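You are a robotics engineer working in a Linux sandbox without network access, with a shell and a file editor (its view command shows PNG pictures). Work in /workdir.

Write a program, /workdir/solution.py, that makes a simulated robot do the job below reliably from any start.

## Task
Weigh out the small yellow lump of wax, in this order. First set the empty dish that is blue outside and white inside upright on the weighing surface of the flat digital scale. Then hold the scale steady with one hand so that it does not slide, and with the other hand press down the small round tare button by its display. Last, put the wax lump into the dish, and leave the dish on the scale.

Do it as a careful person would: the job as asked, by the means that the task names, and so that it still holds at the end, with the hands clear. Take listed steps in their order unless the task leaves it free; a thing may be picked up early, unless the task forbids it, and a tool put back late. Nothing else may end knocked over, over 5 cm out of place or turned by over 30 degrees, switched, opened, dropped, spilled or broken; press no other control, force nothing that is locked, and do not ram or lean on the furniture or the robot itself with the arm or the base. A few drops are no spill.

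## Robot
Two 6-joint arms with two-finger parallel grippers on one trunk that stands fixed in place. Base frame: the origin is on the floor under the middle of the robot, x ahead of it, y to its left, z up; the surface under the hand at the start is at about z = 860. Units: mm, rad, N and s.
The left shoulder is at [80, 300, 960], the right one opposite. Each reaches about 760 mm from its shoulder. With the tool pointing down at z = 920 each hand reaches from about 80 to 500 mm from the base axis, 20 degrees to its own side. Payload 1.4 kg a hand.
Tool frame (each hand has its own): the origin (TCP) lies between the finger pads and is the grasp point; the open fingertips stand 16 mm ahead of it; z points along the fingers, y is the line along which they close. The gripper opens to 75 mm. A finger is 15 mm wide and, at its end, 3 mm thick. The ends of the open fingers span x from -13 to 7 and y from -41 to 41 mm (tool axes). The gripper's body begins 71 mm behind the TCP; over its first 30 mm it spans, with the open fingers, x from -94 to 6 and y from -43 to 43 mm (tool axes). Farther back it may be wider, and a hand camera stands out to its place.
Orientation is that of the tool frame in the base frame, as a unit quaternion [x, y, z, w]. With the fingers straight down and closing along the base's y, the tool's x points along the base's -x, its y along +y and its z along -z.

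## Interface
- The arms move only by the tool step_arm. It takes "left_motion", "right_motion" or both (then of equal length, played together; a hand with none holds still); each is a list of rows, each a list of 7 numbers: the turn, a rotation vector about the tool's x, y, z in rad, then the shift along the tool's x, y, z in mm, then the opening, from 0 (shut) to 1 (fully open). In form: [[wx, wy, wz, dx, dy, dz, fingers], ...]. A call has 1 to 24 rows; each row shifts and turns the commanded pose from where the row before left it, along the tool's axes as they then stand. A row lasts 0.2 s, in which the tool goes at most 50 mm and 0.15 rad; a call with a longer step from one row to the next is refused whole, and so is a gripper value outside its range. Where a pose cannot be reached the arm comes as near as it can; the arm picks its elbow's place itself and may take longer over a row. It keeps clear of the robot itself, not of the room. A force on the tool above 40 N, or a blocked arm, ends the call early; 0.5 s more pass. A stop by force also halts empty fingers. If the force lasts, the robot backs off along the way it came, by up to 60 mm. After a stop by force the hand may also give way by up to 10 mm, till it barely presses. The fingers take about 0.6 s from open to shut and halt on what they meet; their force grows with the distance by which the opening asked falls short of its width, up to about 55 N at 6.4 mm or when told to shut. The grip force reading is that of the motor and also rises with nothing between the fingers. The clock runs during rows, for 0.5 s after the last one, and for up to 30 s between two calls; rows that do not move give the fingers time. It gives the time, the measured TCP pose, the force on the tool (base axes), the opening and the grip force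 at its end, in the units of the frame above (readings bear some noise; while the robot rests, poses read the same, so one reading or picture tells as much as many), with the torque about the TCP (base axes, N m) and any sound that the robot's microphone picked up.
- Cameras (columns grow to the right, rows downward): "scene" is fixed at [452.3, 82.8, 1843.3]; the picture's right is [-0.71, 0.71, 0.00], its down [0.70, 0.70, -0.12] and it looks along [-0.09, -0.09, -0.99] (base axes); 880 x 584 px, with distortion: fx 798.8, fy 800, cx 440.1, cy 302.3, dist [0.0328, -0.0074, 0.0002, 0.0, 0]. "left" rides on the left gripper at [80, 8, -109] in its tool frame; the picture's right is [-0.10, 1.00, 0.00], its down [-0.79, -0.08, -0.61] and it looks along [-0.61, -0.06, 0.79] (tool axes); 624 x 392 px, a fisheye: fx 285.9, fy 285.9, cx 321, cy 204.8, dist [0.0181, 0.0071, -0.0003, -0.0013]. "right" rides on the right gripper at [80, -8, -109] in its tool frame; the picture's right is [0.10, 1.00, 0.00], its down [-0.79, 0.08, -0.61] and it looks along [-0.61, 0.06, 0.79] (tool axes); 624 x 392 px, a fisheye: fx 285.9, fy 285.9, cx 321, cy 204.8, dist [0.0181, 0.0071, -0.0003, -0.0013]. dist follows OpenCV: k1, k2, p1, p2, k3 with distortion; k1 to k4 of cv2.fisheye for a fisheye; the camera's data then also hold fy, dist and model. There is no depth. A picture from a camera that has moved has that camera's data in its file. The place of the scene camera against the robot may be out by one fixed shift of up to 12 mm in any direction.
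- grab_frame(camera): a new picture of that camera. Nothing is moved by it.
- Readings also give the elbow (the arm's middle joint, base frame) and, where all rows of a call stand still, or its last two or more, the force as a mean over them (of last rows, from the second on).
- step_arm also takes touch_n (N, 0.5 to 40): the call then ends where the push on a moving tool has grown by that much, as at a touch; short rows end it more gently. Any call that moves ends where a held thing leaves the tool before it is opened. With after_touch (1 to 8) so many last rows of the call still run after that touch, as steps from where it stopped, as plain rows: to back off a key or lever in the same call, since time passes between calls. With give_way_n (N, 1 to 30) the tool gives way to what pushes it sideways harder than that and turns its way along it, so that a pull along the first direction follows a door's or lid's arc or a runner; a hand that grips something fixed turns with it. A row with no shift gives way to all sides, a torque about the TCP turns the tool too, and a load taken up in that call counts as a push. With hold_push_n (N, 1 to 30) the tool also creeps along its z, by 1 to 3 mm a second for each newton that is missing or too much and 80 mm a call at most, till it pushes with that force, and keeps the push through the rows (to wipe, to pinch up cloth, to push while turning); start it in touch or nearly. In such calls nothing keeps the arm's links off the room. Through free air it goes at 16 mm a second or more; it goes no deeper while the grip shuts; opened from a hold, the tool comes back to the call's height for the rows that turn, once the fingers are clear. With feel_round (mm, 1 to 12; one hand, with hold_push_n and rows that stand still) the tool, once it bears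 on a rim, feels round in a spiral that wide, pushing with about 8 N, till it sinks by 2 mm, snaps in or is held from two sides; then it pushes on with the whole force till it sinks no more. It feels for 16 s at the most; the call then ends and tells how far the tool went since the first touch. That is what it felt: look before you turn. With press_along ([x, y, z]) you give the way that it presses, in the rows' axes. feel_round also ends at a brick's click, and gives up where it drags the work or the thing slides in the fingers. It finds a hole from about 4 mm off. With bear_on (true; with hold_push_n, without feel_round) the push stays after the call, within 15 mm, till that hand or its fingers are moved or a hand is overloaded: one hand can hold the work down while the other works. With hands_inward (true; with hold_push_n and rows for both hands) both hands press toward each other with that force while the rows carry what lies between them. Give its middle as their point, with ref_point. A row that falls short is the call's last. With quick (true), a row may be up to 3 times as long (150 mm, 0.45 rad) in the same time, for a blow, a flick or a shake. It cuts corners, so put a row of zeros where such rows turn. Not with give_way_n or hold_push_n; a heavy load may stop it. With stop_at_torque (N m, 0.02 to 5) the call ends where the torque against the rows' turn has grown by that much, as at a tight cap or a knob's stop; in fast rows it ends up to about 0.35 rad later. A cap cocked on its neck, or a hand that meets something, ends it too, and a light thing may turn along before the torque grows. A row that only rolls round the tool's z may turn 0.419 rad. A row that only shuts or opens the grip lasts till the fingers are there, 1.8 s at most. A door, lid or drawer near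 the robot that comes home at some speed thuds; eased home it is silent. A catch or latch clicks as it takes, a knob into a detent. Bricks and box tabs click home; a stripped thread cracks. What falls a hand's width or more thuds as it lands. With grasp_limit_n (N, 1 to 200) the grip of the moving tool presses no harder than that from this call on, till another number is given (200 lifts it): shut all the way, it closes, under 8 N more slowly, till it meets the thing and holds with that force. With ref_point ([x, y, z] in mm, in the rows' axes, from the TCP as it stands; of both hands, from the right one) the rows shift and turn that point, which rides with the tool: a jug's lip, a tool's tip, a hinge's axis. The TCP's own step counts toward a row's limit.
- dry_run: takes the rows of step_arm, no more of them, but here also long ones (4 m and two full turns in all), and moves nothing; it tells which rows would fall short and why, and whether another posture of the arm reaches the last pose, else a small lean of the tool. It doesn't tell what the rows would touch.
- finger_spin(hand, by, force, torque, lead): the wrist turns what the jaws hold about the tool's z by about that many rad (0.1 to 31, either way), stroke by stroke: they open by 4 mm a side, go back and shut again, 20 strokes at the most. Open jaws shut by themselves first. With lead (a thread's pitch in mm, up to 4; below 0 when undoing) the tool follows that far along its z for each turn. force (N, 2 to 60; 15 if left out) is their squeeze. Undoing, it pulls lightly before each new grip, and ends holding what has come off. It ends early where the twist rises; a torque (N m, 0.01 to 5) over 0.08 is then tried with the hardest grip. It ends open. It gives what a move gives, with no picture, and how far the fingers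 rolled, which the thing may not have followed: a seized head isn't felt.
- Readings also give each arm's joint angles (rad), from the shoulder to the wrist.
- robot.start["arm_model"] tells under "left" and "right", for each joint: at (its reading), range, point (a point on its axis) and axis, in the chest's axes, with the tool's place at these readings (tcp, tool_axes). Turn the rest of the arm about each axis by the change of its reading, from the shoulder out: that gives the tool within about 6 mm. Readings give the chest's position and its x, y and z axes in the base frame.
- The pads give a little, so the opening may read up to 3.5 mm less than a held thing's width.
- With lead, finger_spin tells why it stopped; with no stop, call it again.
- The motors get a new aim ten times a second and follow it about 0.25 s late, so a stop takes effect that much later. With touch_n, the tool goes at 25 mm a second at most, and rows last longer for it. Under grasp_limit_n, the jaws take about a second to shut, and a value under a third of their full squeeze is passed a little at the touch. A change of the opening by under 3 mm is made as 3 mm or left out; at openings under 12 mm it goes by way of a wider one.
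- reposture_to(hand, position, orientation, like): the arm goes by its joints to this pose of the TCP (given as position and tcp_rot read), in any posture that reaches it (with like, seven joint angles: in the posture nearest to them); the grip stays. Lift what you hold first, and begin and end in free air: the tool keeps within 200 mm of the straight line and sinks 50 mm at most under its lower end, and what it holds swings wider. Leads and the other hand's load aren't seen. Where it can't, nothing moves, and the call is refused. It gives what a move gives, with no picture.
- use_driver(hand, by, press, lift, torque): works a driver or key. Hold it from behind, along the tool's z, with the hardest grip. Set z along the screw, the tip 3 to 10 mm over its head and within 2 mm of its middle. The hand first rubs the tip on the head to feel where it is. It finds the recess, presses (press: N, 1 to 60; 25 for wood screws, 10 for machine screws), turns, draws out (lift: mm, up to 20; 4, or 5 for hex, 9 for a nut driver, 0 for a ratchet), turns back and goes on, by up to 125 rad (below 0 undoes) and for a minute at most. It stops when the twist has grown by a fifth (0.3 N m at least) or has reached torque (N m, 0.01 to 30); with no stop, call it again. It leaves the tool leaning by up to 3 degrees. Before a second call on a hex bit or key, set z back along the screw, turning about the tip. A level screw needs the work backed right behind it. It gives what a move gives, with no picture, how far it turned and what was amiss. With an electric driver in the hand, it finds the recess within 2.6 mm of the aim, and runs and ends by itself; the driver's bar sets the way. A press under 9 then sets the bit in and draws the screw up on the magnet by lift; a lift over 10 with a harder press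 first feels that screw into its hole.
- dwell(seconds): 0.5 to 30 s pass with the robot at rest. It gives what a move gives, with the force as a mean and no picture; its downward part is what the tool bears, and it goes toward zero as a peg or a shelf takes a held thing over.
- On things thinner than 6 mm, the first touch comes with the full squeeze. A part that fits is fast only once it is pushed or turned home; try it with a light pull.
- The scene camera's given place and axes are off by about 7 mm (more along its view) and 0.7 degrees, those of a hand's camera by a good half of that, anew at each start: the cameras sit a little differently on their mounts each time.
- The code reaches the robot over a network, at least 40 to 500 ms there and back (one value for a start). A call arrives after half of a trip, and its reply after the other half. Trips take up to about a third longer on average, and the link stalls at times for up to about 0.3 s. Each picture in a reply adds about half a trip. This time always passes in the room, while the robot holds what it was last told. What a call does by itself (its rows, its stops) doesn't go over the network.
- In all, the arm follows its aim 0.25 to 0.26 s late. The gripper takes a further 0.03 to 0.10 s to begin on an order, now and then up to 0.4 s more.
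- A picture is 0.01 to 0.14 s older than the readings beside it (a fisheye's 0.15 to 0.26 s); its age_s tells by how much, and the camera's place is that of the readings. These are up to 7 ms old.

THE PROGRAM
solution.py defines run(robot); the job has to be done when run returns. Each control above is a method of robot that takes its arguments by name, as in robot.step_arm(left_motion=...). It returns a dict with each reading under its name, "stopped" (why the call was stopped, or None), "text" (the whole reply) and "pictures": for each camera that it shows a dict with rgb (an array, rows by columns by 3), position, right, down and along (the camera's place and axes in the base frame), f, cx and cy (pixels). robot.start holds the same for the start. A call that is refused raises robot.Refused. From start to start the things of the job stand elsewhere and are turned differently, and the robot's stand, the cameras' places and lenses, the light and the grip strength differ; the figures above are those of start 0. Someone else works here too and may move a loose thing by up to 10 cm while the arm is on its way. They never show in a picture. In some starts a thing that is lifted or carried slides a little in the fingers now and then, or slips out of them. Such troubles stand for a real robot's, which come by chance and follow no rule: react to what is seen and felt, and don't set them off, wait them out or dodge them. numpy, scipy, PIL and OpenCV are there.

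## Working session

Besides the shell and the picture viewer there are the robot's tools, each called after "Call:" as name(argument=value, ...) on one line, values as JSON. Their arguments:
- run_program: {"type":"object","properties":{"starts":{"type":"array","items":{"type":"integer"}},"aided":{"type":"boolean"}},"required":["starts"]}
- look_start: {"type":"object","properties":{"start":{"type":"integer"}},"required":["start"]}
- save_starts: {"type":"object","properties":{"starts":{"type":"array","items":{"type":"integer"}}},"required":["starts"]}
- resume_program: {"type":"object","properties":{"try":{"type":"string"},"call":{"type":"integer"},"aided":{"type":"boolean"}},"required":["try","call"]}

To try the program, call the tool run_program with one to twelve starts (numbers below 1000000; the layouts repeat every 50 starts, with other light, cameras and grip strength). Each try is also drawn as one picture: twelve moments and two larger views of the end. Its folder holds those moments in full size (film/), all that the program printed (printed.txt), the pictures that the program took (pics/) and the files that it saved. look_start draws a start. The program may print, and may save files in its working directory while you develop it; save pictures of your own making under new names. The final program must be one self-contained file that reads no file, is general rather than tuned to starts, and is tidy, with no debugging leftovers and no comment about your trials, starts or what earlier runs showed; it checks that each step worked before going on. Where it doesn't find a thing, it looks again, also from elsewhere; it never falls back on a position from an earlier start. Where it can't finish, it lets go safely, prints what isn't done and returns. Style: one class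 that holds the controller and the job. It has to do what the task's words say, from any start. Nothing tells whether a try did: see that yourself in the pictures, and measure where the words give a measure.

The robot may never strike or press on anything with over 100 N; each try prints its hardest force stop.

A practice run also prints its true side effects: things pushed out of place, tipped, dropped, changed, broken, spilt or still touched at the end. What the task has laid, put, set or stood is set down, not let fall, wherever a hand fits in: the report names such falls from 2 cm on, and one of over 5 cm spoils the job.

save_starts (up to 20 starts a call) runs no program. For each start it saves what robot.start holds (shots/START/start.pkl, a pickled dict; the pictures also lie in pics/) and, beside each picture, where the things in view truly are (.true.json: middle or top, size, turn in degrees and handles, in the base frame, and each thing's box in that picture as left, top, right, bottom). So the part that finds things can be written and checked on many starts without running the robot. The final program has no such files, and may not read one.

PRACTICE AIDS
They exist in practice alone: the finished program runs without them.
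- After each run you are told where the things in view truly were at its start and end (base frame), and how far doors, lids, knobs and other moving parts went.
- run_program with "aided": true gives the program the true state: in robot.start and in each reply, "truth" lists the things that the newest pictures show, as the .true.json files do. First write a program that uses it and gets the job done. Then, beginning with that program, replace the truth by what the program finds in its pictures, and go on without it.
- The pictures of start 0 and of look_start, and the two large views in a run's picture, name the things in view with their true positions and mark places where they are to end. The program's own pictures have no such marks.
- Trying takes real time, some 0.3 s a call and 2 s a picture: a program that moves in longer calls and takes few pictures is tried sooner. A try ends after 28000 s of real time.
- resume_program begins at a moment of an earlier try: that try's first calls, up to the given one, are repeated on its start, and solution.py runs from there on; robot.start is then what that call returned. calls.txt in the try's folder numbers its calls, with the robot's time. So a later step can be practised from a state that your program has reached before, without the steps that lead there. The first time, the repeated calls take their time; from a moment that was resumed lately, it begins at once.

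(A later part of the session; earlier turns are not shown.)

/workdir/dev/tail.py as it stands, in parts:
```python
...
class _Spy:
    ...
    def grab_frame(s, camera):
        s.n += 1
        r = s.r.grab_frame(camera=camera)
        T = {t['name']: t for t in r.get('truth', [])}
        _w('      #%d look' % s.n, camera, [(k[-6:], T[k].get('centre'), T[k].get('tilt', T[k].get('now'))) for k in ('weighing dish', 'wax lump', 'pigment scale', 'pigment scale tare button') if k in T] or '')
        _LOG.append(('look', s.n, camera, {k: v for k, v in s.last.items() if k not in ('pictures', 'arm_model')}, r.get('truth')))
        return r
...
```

View /workdir/viz/a.png

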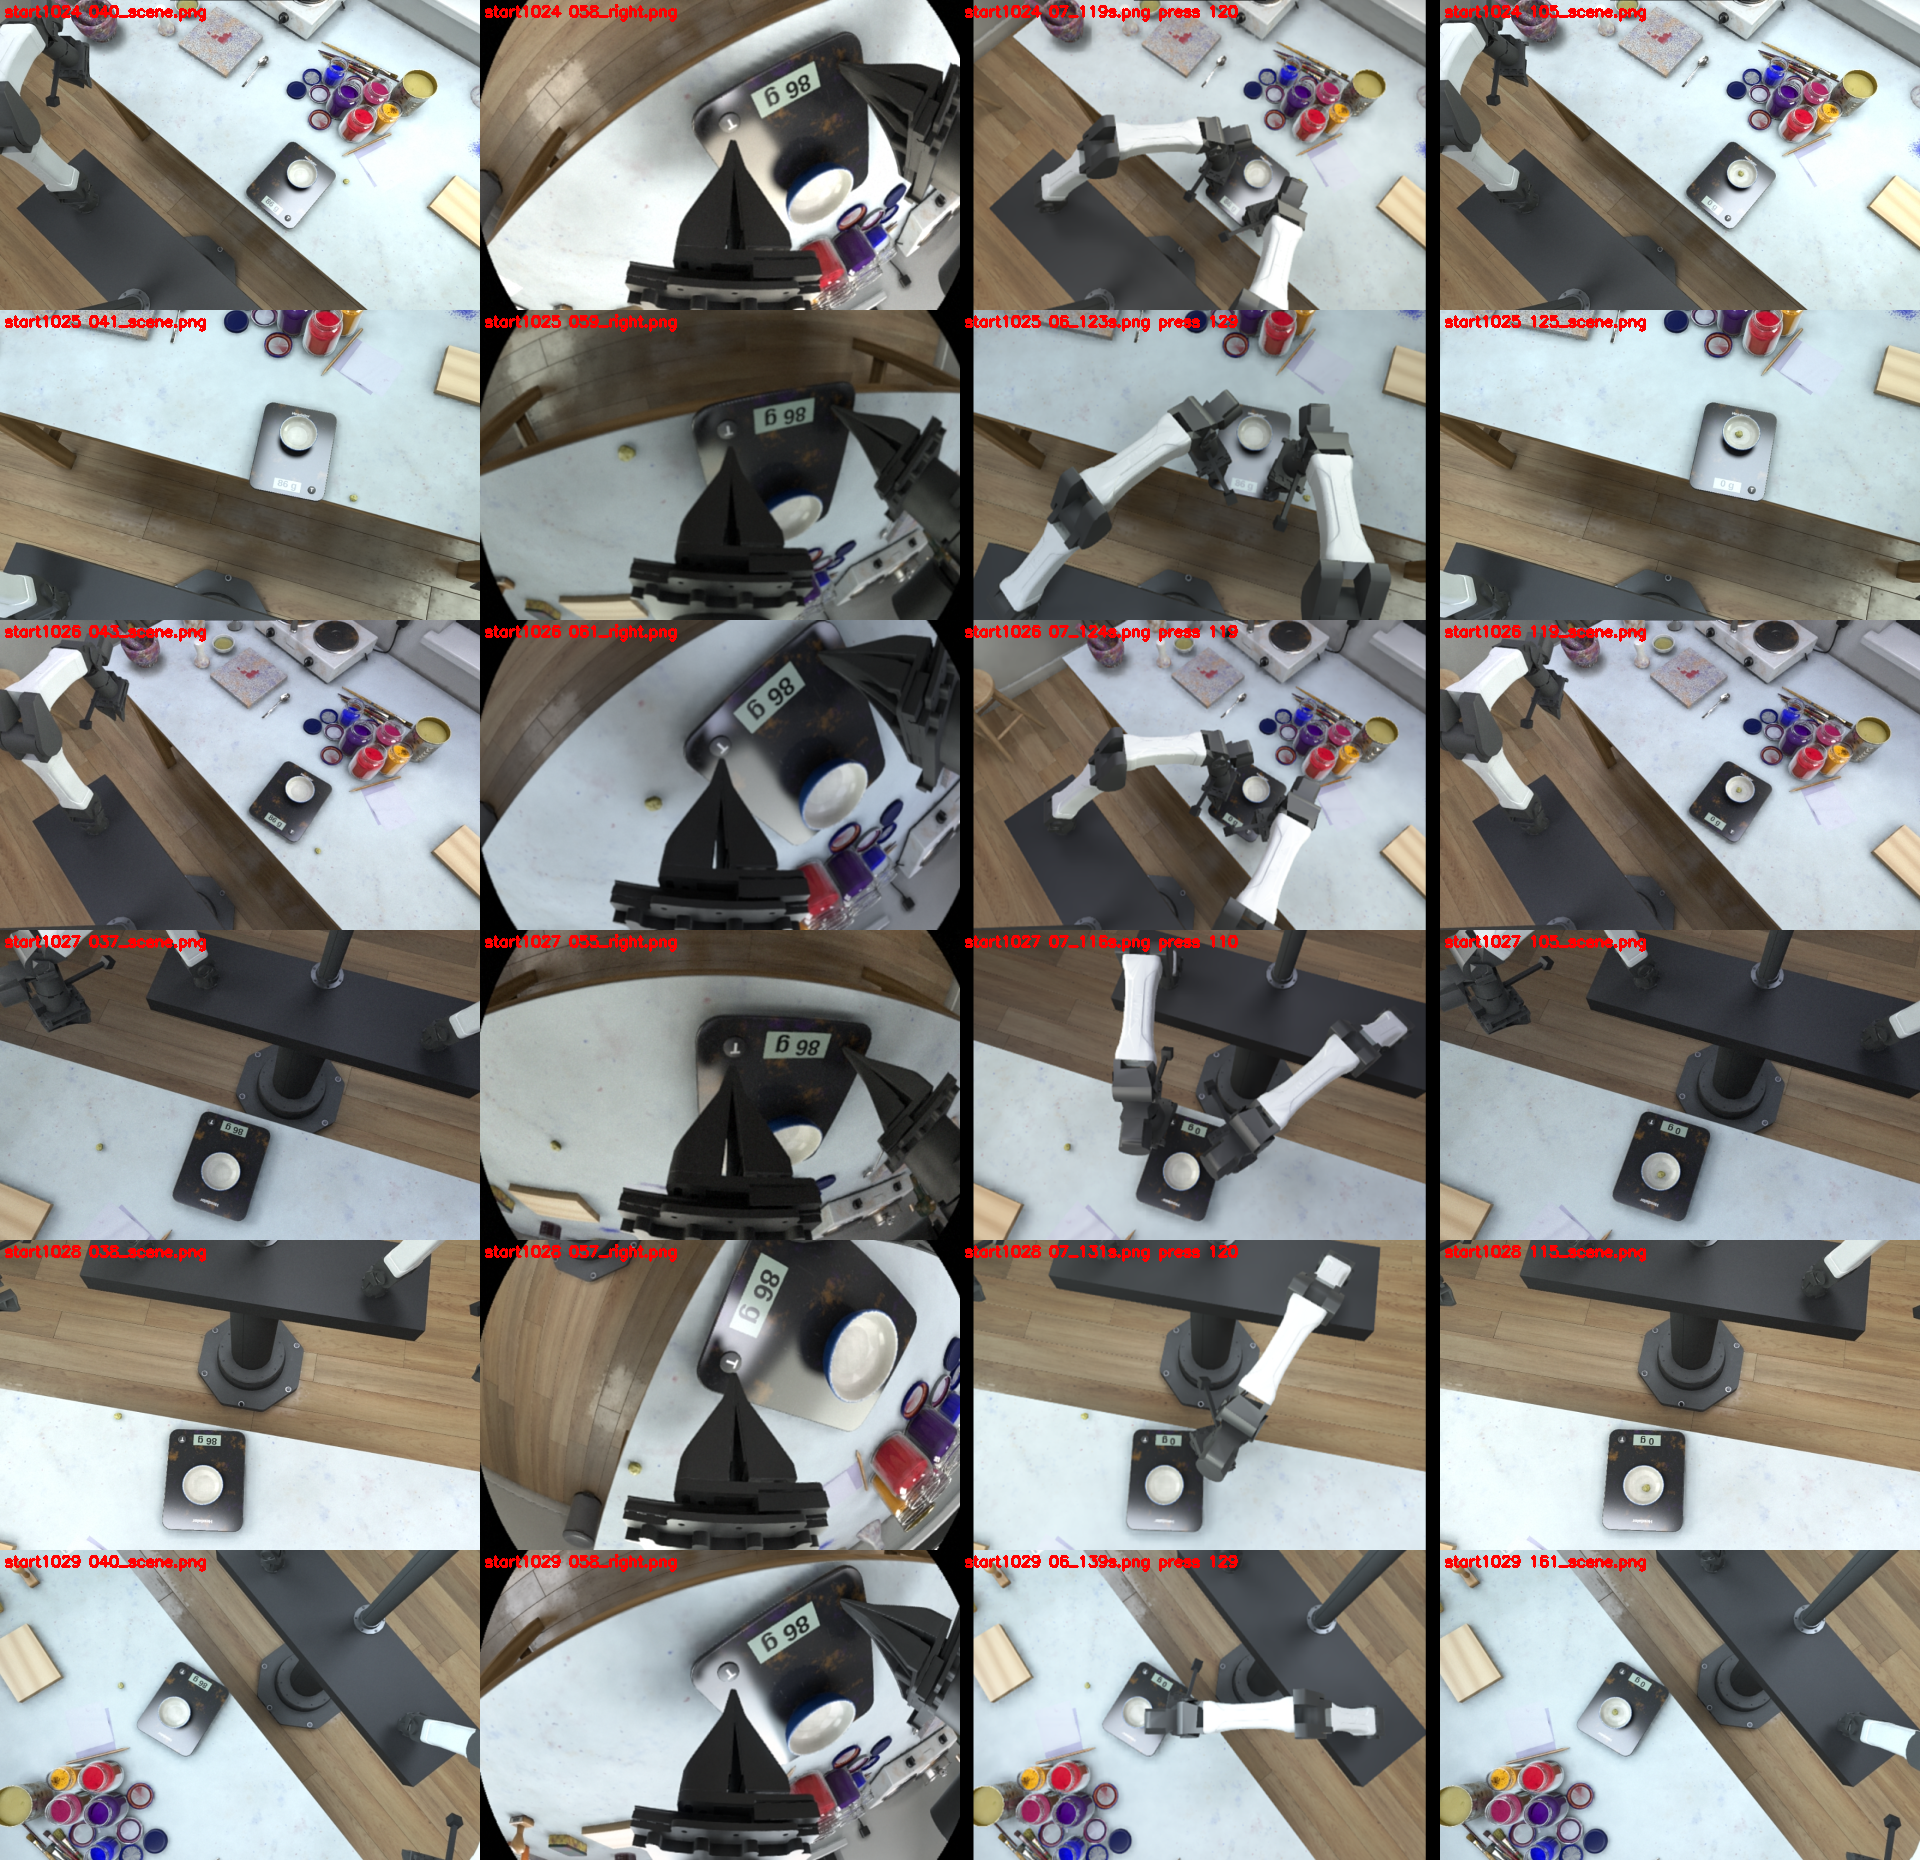

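View /workdir/viz/b.png

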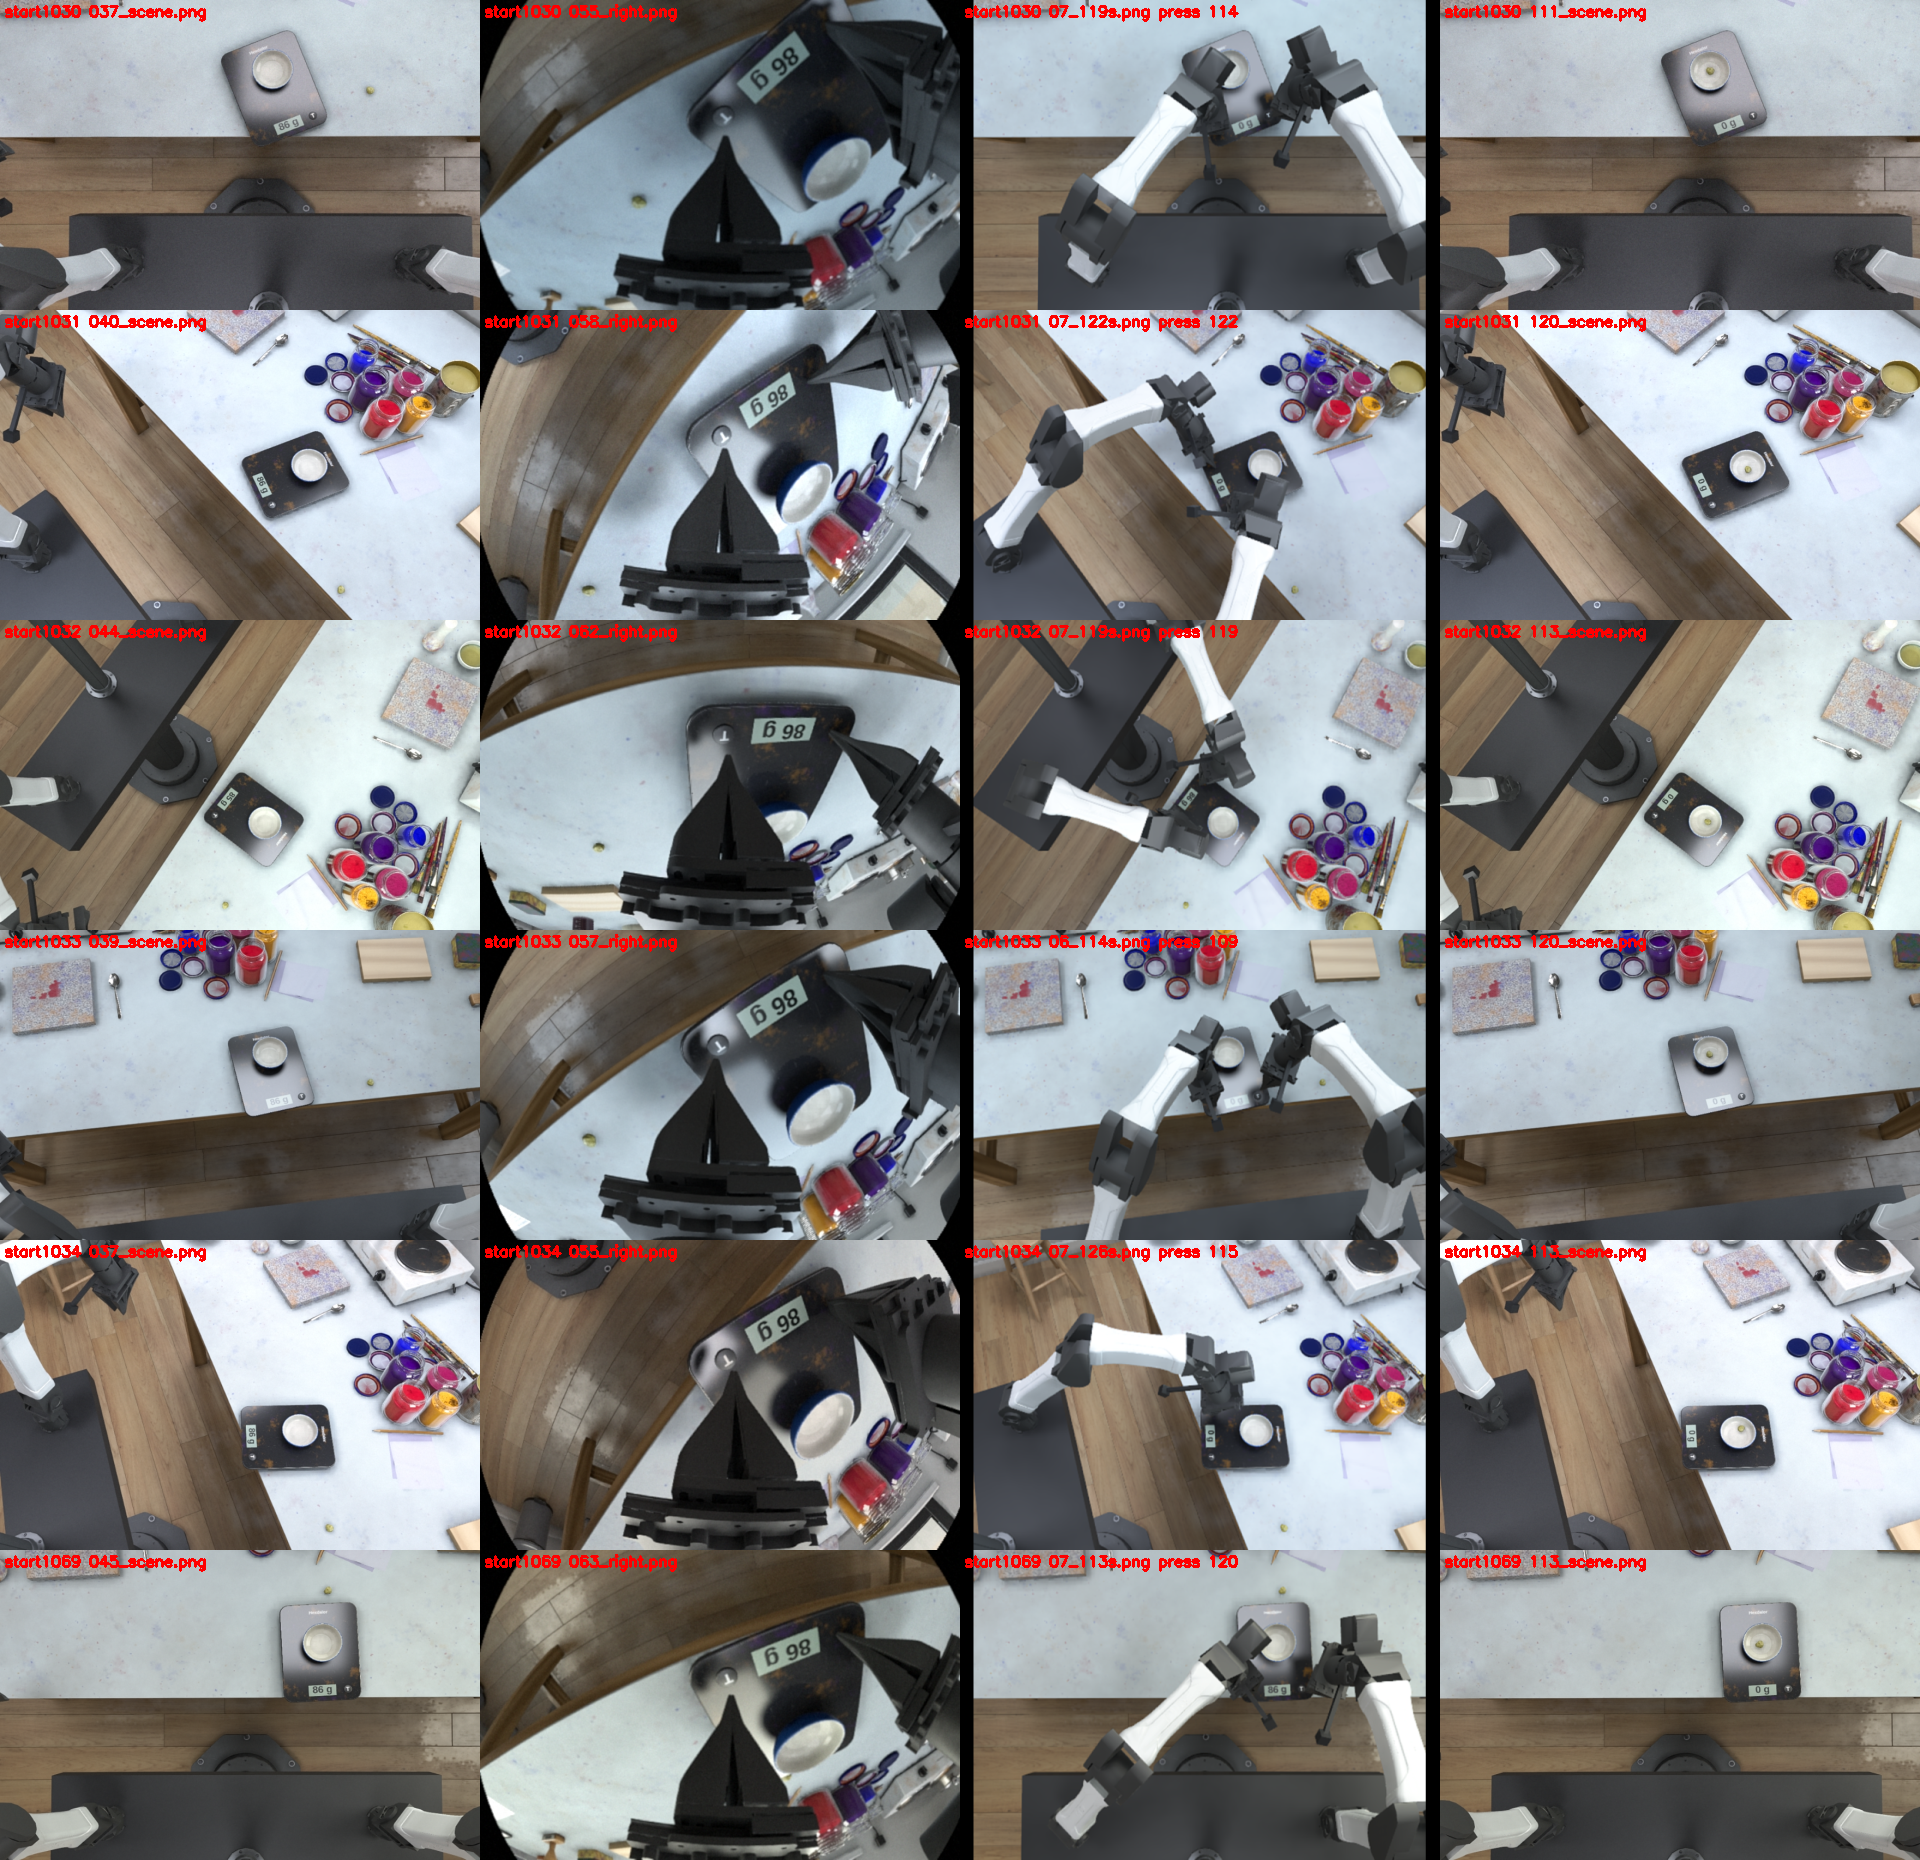

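```bash
cd /workdir; python3 - <<'E'
import cv2,numpy as np,glob
r='runs/052_start1032/'
ims=[]
for f in ['pics/007_scene.png','film/02_27s.png','film/03_39s.png','film/04_56s.png','pics/044_scene.png','pics/113_scene.png']:
    im=cv2.imread(r+f); print(im.shape)
    im=cv2.resize(im,(880,584))
    c=cv2.resize(im[220:500,340:700],(624,485))
    cv2.putText(c,f,(4,20),0,0.7,(0,0,255),2); ims.append(c)
h=[]
for f in ['013','016','020','032','035','050']:
    im=cv2.imread(r+'pics/%s_left.png'%f); cv2.putText(im,f,(4,20),0,0.7,(0,0,255),2); h.append(im)
cv2.imwrite('viz/a.png',np.vstack([np.hstack(ims[:3]),np.hstack(ims[3:]),np.hstack(h[:3]),np.hstack(h[3:])]))
E
```

```text
(584, 880, 3)
(400, 640, 3)
(400, 640, 3)
(400, 640, 3)
(584, 880, 3)
(584, 880, 3)
```

View /workdir/viz/a.png

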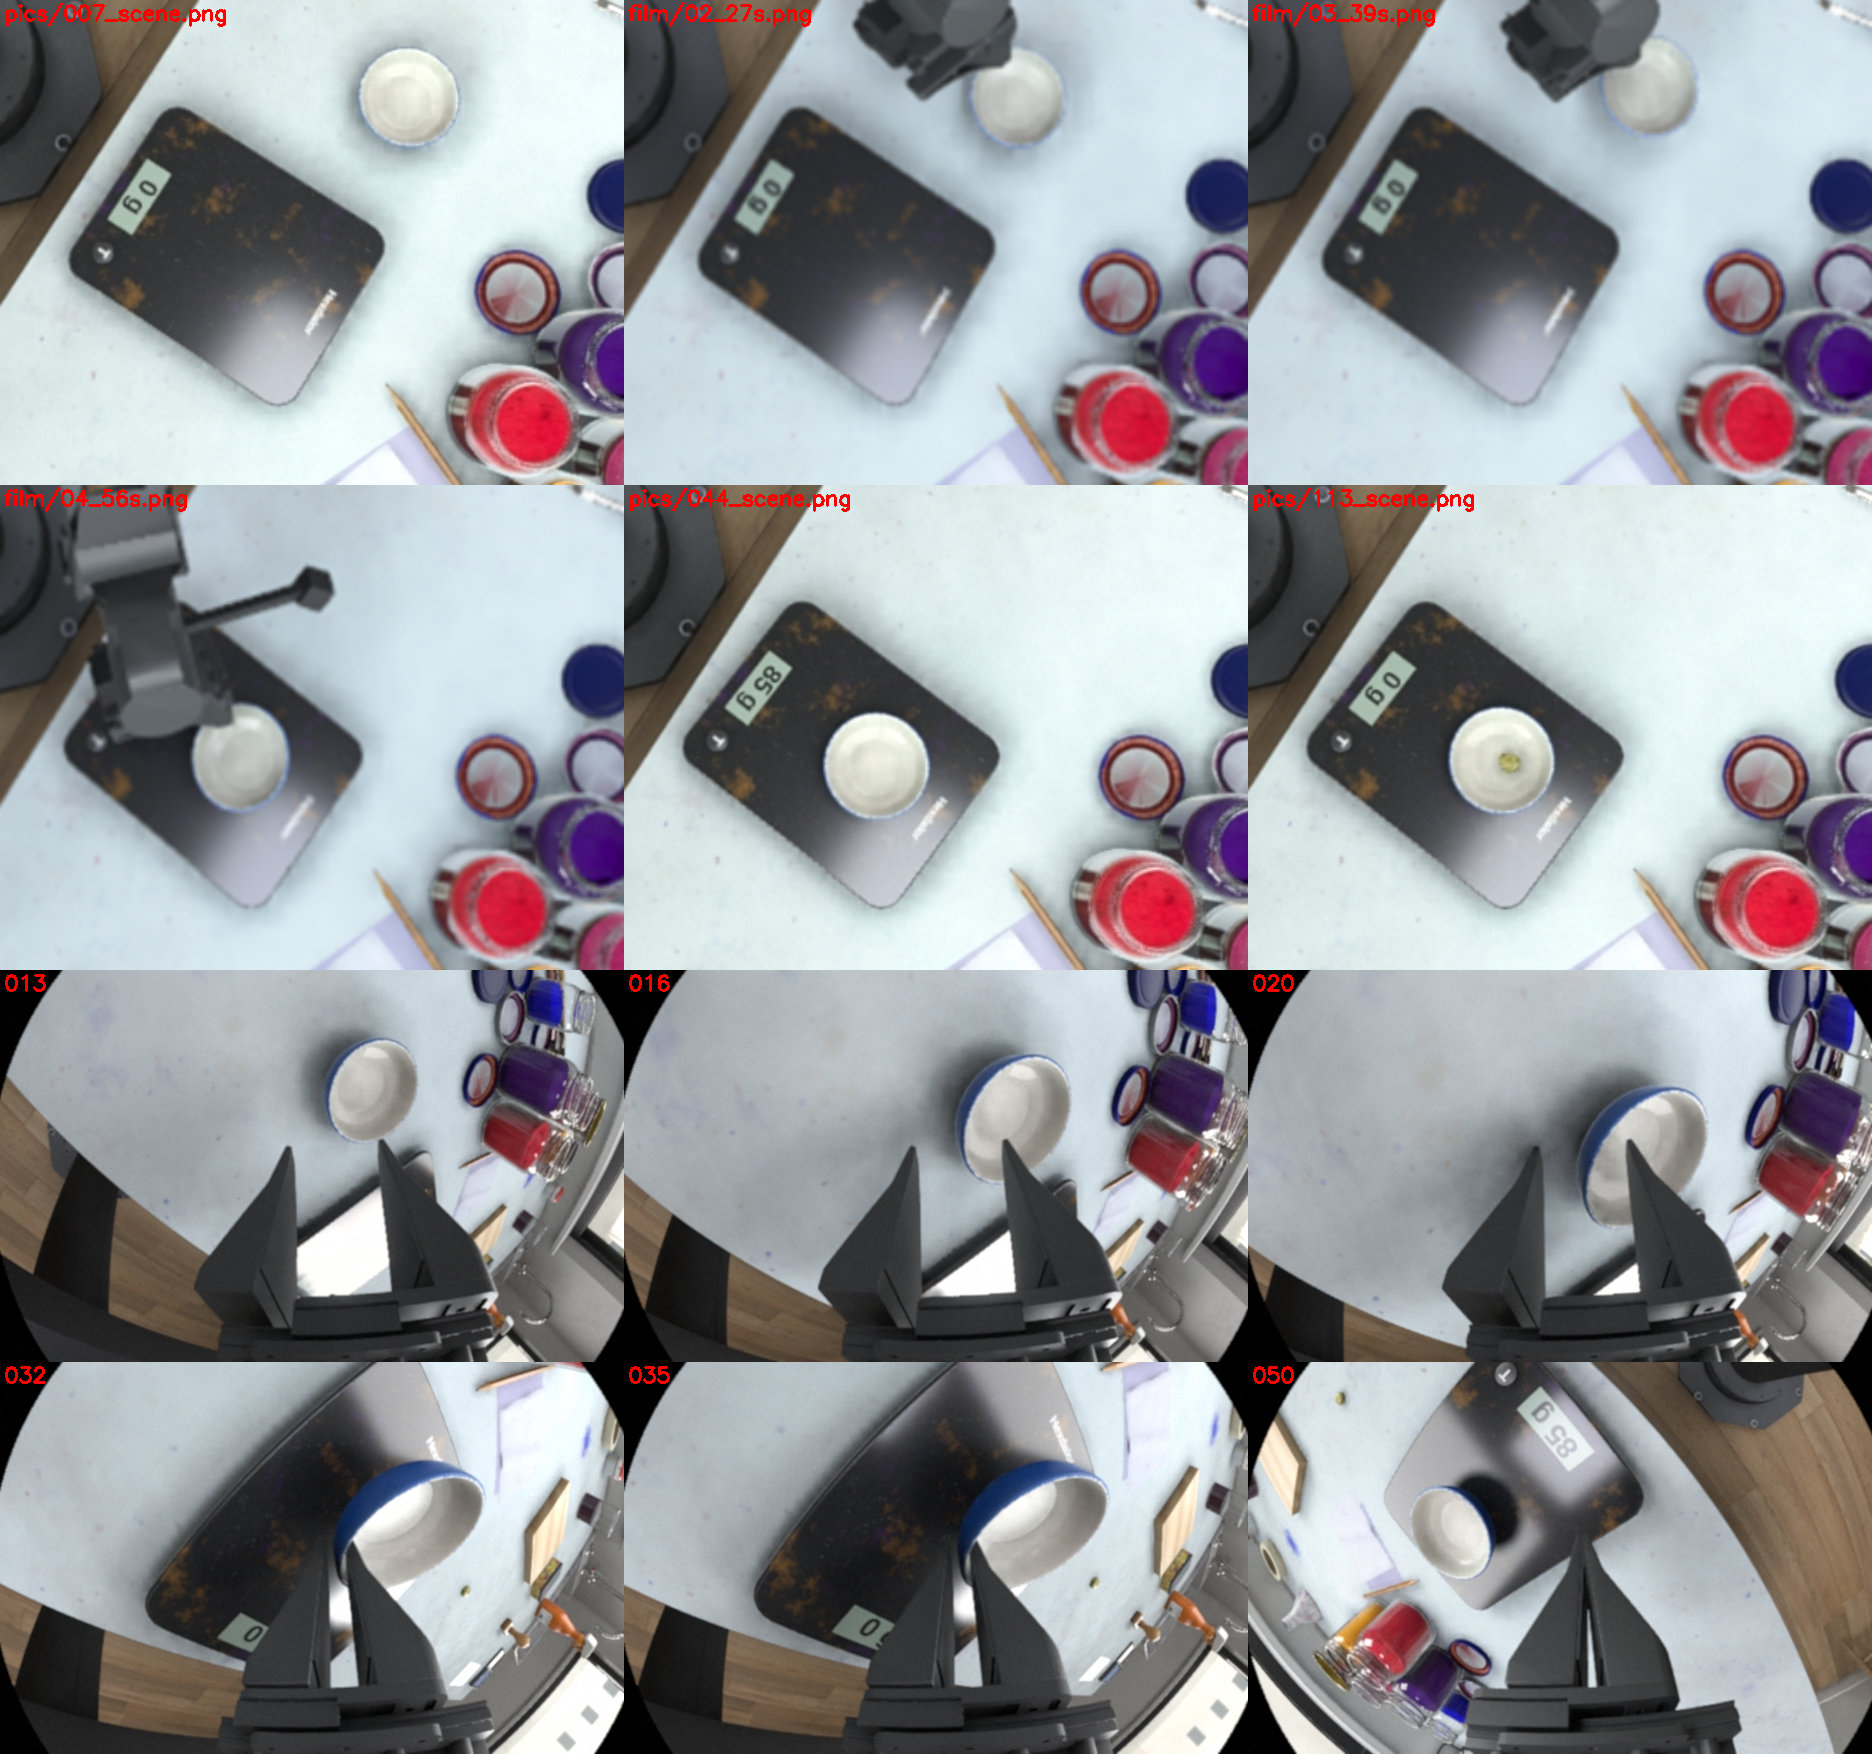

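```bash
cd /workdir; cat > solution.py <<'E'
import numpy as np
def run(robot):
    s=robot.start
    print(s["time_s"], s["left_position"], s["left_tcp_rot"], s["left_finger_gap"], s["left_force"])
    for c in ("left","scene"):
        r=robot.grab_frame(camera=c)
E
cat dev/tail.py | head -60
```

```text
# ======== development wrapper ========
import pickle as _pickle, time as _time, traceback as _tb
_LOG = []
_F = open('trace.txt', 'w')
np.set_printoptions(precision=1, suppress=True, linewidth=220)
def _w(*a):
    print(*a, file=_F); _F.flush()
class _Spy:
    def __init__(s, robot):
        s.r = robot; s.start = robot.start; s.Refused = robot.Refused; s.n = 0; s.last = robot.start
        if 'left' not in robot.start['pictures']:
            r = robot.step_arm(left_motion=[[0] * 6 + [1]] * 4, right_motion=[[0] * 6 + [1]] * 4)
            s.start = s.last = {**robot.start, **r, 'pictures': {h: robot.grab_frame(camera=h)['pictures'][h] for h in HANDS}}
    def step_arm(s, **kw):
        s.n += 1
        r = s.last = s.r.step_arm(**kw)
        h = 'left' if 'left_motion' in kw else 'right'
        extra = [l for l in r['text'].split('\n') if l.split(':')[0] not in r or 'sound' in l]
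        _w('      #%d t%.1f' % (s.n, r['time_s']), h[0], len(kw[h + '_motion']), {k: v for k, v in kw.items() if 'motion' not in k and k != 'press_along'} or '',
           np.array(r[h + '_position']), 'F', np.array(r[h + '_force']), 'g', r[h + '_finger_gap'], r[h + '_finger_force'], r['stopped'] or '', extra or '')
        _LOG.append(('step', s.n, kw, {k: v for k, v in r.items() if k != 'pictures'}))
        return r
    def grab_frame(s, camera):
        s.n += 1
        r = s.r.grab_frame(camera=camera)
        T = {t['name']: t for t in r.get('truth', [])}
        _w('      #%d look' % s.n, camera, [(k[-6:], T[k].get('centre'), T[k].get('tilt', T[k].get('now'))) for k in ('weighing dish', 'wax lump', 'pigment scale', 'pigment scale tare button') if k in T] or '')
        _LOG.append(('look', s.n, camera, {k: v for k, v in s.last.items() if k not in ('pictures', 'arm_model')}, r.get('truth')))
        return r
    def dwell(s, **k):
        s.n += 1; return s.r.dwell(**k)
    def __getattr__(s, k): return getattr(s.r, k)
def _short(v):
    if isinstance(v, SimpleNamespace):
        if hasattr(v, 'rgb'): return 'view'
        if hasattr(v, 'edges'): return 'SCALE' if v is SCALE else 'DISH'
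        return '<' + ' '.join(f'{k}={_short(x)}' for k, x in vars(v).items() if k in ('at', 'yaw', 'mark', 'share', 'tcp', 'cost', 'axes', 'in_dish')) + '>'
    if isinstance(v, np.ndarray) and v.shape == (3, 3):
        return 'R(slant %.0f hd %.0f x%s)' % (np.degrees(np.arccos(min(1, -v[2, 2]))), np.degrees(np.arctan2(v[1, 2], v[0, 2])), v[:, 0])
    if isinstance(v, (float, np.floating)): return '%.2f' % v
    if isinstance(v, (tuple, list)): return '(' + ','.join(map(_short, v)) + ')'
    return '' if callable(v) else str(v)
def _wrap(owner, name, pre=False):
    f = owner[name] if isinstance(owner, dict) else getattr(owner, name)
    def g(*a, **k):
        shown = [x for x in a if not isinstance(x, Weigher)]
        if pre: _w(('    ' if name == 'move' else '') + name, *map(_short, shown), k or '')
        out = f(*a, **k)
        if not pre: _w('  ' + name, _short(shown[1]) if name == 'fit' else '', '->', _short(out))
        if name in ('fit', 'find_wax'): _draw(name, a, out)
        return out
    if isinstance(owner, dict): owner[name] = g
    else: setattr(owner, name, g)
def _draw(name, a, out):
    v = a[0]
    if out is None: return
    if name == 'fit':
        uv = out.pixels(a[1].edges((v.at - out.at) @ turn(out.yaw * UP)).points)
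```

Call:
resume_program(try="052_start1032", call=17)

```text
start 1032: the program ran to its end; ended at 41 s after 2 calls; force stops 0; side effects: weigh dish is still touched; picture: runs/053_start1032/film.png
truly, at the start (base frame, mm): weighing dish middle [587.0, 101.0, 875.0], turned -166.0 degrees; pigment scale pan top [545.0, -89.0, 878.0], turned -91.0 degrees; pigment scale middle [527.0, -89.0, 869.0], turned -91.0 degrees; pigment scale tare button middle [440.0, -143.0, 879.0], slid to -0.0 (shut 0.0, open 2.0); wax lump middle [584.0, -332.0, 865.0], turned 104.0 degrees; white tissue middle [747.0, -224.0, 861.0], its own corners [[718.0, -150.0, 861.0], [677.0, -262.0, 860.0], [775.0, -298.0, 860.0], [816.0, -186.0, 862.0]], 100% lying open; lilac tissue middle [749.0, -203.0, 860.0], its own corners [[727.0, -126.0, 860.0], [676.0, -234.0, 860.0], [771.0, -279.0, 860.0], [822.0, -171.0, 860.0]], 100% lying open; pigment spoon middle [750.0, 275.0, 867.0], turned 5.0 degrees; granite grinding slab middle [765.0, 435.0, 870.0], turned -87.0 degrees; pencil middle [771.0, -142.0, 863.0], turned 157.0 degrees; birch painting panel middle [780.0, -470.0, 869.0], turned -94.0 degrees; porcelain muller middle [685.0, 610.0, 911.0], turned -90.0 degrees; navy jar lid middle [784.0, 131.0, 865.0], turned -90.0 degrees; batch stamp middle [630.0, -670.0, 899.0], turned -90.0 degrees; recipe card middle [480.0, -730.0, 860.0], its own corners [[438.0, -669.0, 860.0], [447.0, -796.0, 860.0], [522.0, -791.0, 860.0], [513.0, -664.0, 860.0]], 100% lying open; red pigment jar middle [782.0, -83.0, 917.0], turned -90.0 degrees
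truly, at the end (base frame, mm): weighing dish middle [592.0, 100.0, 916.0], turned -163.0 degrees; pigment scale pan top [545.0, -89.0, 878.0], turned -91.0 degrees; pigment scale middle [527.0, -89.0, 869.0], turned -91.0 degrees; pigment scale tare button middle [440.0, -143.0, 879.0], slid to -0.0 (shut 0.0, open 2.0); wax lump middle [584.0, -332.0, 865.0], turned 104.0 degrees; red-stained jar lid middle [747.0, 13.0, 865.0], turned 90.0 degrees; navy jar lid middle [784.0, 131.0, 865.0], turned -90.0 degrees; pigment spoon middle [750.0, 275.0, 867.0], turned 5.0 degrees; violet-stained jar lid middle [821.0, 68.0, 865.0], turned 90.0 degrees; violet pigment jar middle [820.0, -8.0, 917.0], turned -90.0 degrees; recipe card middle [480.0, -730.0, 860.0], its own corners [[438.0, -669.0, 860.0], [447.0, -796.0, 860.0], [522.0, -791.0, 860.0], [513.0, -664.0, 860.0]], 100% lying open; blue-stained jar lid middle [855.0, 124.0, 865.0], turned 90.0 degrees; red pigment jar middle [782.0, -83.0, 917.0], turned -90.0 degrees; blue pigment jar middle [892.0, 72.0, 903.0], turned -90.0 degrees; typed paper slip middle [880.0, 10.0, 860.0], its own corners [[884.0, 26.0, 860.0], [871.0, -5.0, 860.0], [876.0, -7.0, 860.0], [889.0, 24.0, 860.0]], 100% lying open; pencil middle [771.0, -142.0, 863.0], turned 157.0 degrees
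truly, parts that move: pigment scale tare button slides from 0 (shut) to 2 (open) mm: -0 at the start, -0 to -0 on the way, -0 at the end
40.1 [563.4, 121.3, 918.0] [0.799, 0.554, 0.133, 0.193] 12.5 [5.4, -2.2, -0.4]
```

Call:
resume_program(try="052_start1032", call=18)

```text
start 1032: the program ran to its end; ended at 43 s after 2 calls; force stops 0; side effects: weigh dish is still touched; picture: runs/054_start1032/film.png
truly, at the start (base frame, mm): weighing dish middle [587.0, 101.0, 875.0], turned -166.0 degrees; pigment scale pan top [545.0, -89.0, 878.0], turned -91.0 degrees; pigment scale middle [527.0, -89.0, 869.0], turned -91.0 degrees; pigment scale tare button middle [440.0, -143.0, 879.0], slid to -0.0 (shut 0.0, open 2.0); wax lump middle [584.0, -332.0, 865.0], turned 104.0 degrees; white tissue middle [747.0, -224.0, 861.0], its own corners [[718.0, -150.0, 861.0], [677.0, -262.0, 860.0], [775.0, -298.0, 860.0], [816.0, -186.0, 862.0]], 100% lying open; lilac tissue middle [749.0, -203.0, 860.0], its own corners [[727.0, -126.0, 860.0], [676.0, -234.0, 860.0], [771.0, -279.0, 860.0], [822.0, -171.0, 860.0]], 100% lying open; pigment spoon middle [750.0, 275.0, 867.0], turned 5.0 degrees; granite grinding slab middle [765.0, 435.0, 870.0], turned -87.0 degrees; pencil middle [771.0, -142.0, 863.0], turned 157.0 degrees; birch painting panel middle [780.0, -470.0, 869.0], turned -94.0 degrees; porcelain muller middle [685.0, 610.0, 911.0], turned -90.0 degrees; navy jar lid middle [784.0, 131.0, 865.0], turned -90.0 degrees; batch stamp middle [630.0, -670.0, 899.0], turned -90.0 degrees; recipe card middle [480.0, -730.0, 860.0], its own corners [[438.0, -669.0, 860.0], [447.0, -796.0, 860.0], [522.0, -791.0, 860.0], [513.0, -664.0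, 860.0]], 100% lying open; red pigment jar middle [782.0, -83.0, 917.0], turned -90.0 degrees
truly, at the end (base frame, mm): weighing dish middle [574.0, 52.0, 887.0], turned -151.0 degrees; pigment scale pan top [545.0, -89.0, 878.0], turned -91.0 degrees; pigment scale middle [527.0, -89.0, 869.0], turned -91.0 degrees; pigment scale tare button middle [440.0, -143.0, 879.0], slid to -0.0 (shut 0.0, open 2.0); wax lump middle [584.0, -332.0, 865.0], turned 104.0 degrees; red-stained jar lid middle [747.0, 13.0, 865.0], turned 90.0 degrees; navy jar lid middle [784.0, 131.0, 865.0], turned -90.0 degrees; red pigment jar middle [782.0, -83.0, 917.0], turned -90.0 degrees; violet-stained jar lid middle [821.0, 68.0, 865.0], turned 90.0 degrees; violet pigment jar middle [820.0, -8.0, 917.0], turned -90.0 degrees; recipe card middle [480.0, -730.0, 860.0], its own corners [[438.0, -669.0, 860.0], [447.0, -796.0, 860.0], [522.0, -791.0, 860.0], [513.0, -664.0, 860.0]], 100% lying open; pigment spoon middle [750.0, 275.0, 867.0], turned 5.0 degrees; pencil middle [771.0, -142.0, 863.0], turned 157.0 degrees; blue-stained jar lid middle [855.0, 124.0, 865.0], turned 90.0 degrees; lilac tissue middle [749.0, -203.0, 860.0], its own corners [[727.0, -126.0, 860.0], [676.0, -234.0, 860.0], [771.0, -279.0, 860.0], [822.0, -171.0, 860.0]], 100% lying open; typed paper slip middle [880.0, 10.0, 860.0], its own corners [[884.0, 26.0, 860.0], [871.0, -5.0, 860.0], [876.0, -7.0, 860.0], [889.0, 24.0, 860.0]], 100% lying open
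truly, parts that move: pigment scale tare button slides from 0 (shut) to 2 (open) mm: -0 at the start, -0 to -0 on the way, -0 at the end
43.0 [549.5, 63.8, 916.9] [0.828, 0.512, 0.118, 0.195] 16.4 [-2.7, 2.2, -0.3]
```

Call:
resume_program(try="052_start1032", call=19)

```text
start 1032: the program ran to its end; ended at 46 s after 2 calls; force stops 0; side effects: weigh dish is still touched; picture: runs/055_start1032/film.png
truly, at the start (base frame, mm): weighing dish middle [587.0, 101.0, 875.0], turned -166.0 degrees; pigment scale pan top [545.0, -89.0, 878.0], turned -91.0 degrees; pigment scale middle [527.0, -89.0, 869.0], turned -91.0 degrees; pigment scale tare button middle [440.0, -143.0, 879.0], slid to -0.0 (shut 0.0, open 2.0); wax lump middle [584.0, -332.0, 865.0], turned 104.0 degrees; white tissue middle [747.0, -224.0, 861.0], its own corners [[718.0, -150.0, 861.0], [677.0, -262.0, 860.0], [775.0, -298.0, 860.0], [816.0, -186.0, 862.0]], 100% lying open; lilac tissue middle [749.0, -203.0, 860.0], its own corners [[727.0, -126.0, 860.0], [676.0, -234.0, 860.0], [771.0, -279.0, 860.0], [822.0, -171.0, 860.0]], 100% lying open; pigment spoon middle [750.0, 275.0, 867.0], turned 5.0 degrees; granite grinding slab middle [765.0, 435.0, 870.0], turned -87.0 degrees; pencil middle [771.0, -142.0, 863.0], turned 157.0 degrees; birch painting panel middle [780.0, -470.0, 869.0], turned -94.0 degrees; porcelain muller middle [685.0, 610.0, 911.0], turned -90.0 degrees; navy jar lid middle [784.0, 131.0, 865.0], turned -90.0 degrees; batch stamp middle [630.0, -670.0, 899.0], turned -90.0 degrees; recipe card middle [480.0, -730.0, 860.0], its own corners [[438.0, -669.0, 860.0], [447.0, -796.0, 860.0], [522.0, -791.0, 860.0], [513.0, -664.0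, 860.0]], 100% lying open; red pigment jar middle [782.0, -83.0, 917.0], turned -90.0 degrees
truly, at the end (base frame, mm): weighing dish middle [572.0, 22.0, 894.0], turned -149.0 degrees; pigment scale pan top [544.0, -99.0, 878.0], turned -94.0 degrees; pigment scale middle [526.0, -98.0, 869.0], turned -94.0 degrees; pigment scale tare button middle [437.0, -147.0, 879.0], slid to -0.0 (shut 0.0, open 2.0); wax lump middle [584.0, -332.0, 865.0], turned 104.0 degrees; red-stained jar lid middle [747.0, 13.0, 865.0], turned 90.0 degrees; red pigment jar middle [782.0, -83.0, 917.0], turned -90.0 degrees; navy jar lid middle [784.0, 131.0, 865.0], turned -90.0 degrees; violet pigment jar middle [820.0, -8.0, 917.0], turned -90.0 degrees; violet-stained jar lid middle [821.0, 68.0, 865.0], turned 90.0 degrees; recipe card middle [480.0, -730.0, 860.0], its own corners [[438.0, -669.0, 860.0], [447.0, -796.0, 860.0], [522.0, -791.0, 860.0], [513.0, -664.0, 860.0]], 100% lying open; pencil middle [771.0, -142.0, 863.0], turned 157.0 degrees; lilac tissue middle [749.0, -203.0, 860.0], its own corners [[727.0, -126.0, 860.0], [676.0, -234.0, 860.0], [771.0, -279.0, 860.0], [822.0, -171.0, 860.0]], 100% lying open; white tissue middle [747.0, -224.0, 861.0], its own corners [[718.0, -150.0, 861.0], [677.0, -262.0, 860.0], [775.0, -298.0, 860.0], [816.0, -186.0, 862.0]], 100% lying open; blue-stained jar lid middle [855.0, 124.0, 865.0], turned 90.0 degrees; ochre pigment jar middle [844.0, -128.0, 918.0], turned -90.0 degrees
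truly, parts that move: pigment scale tare button slides from 0 (shut) to 2 (open) mm: -0 at the start, -0 to -0 on the way, -0 at the end
45.2 [544.1, 27.6, 922.9] [0.843, 0.489, 0.143, 0.17] 16.4 [-4.4, 7.9, 0.6]
```

```bash
cd /workdir; cp dev/final_v3.py solution.py; ls -d runs/05[3-9]*
```

```text
runs/053_start1032
runs/054_start1032
runs/055_start1032
```

```bash
cd /workdir; python3 - <<'E'
import cv2,numpy as np,glob
rows=[]
for r in ('053','054','055'):
    r=glob.glob('runs/'+r+'*')[0]
    a=cv2.imread(sorted(glob.glob(r+'/pics/*left.png'))[-1]); b=cv2.imread(sorted(glob.glob(r+'/pics/*scene.png'))[-1])
    rows.append(np.vstack([a,cv2.resize(b[220:500,340:700],(624,485))]))
cv2.imwrite('viz/a.png',np.hstack(rows))
E
```

```text
(no output)
```

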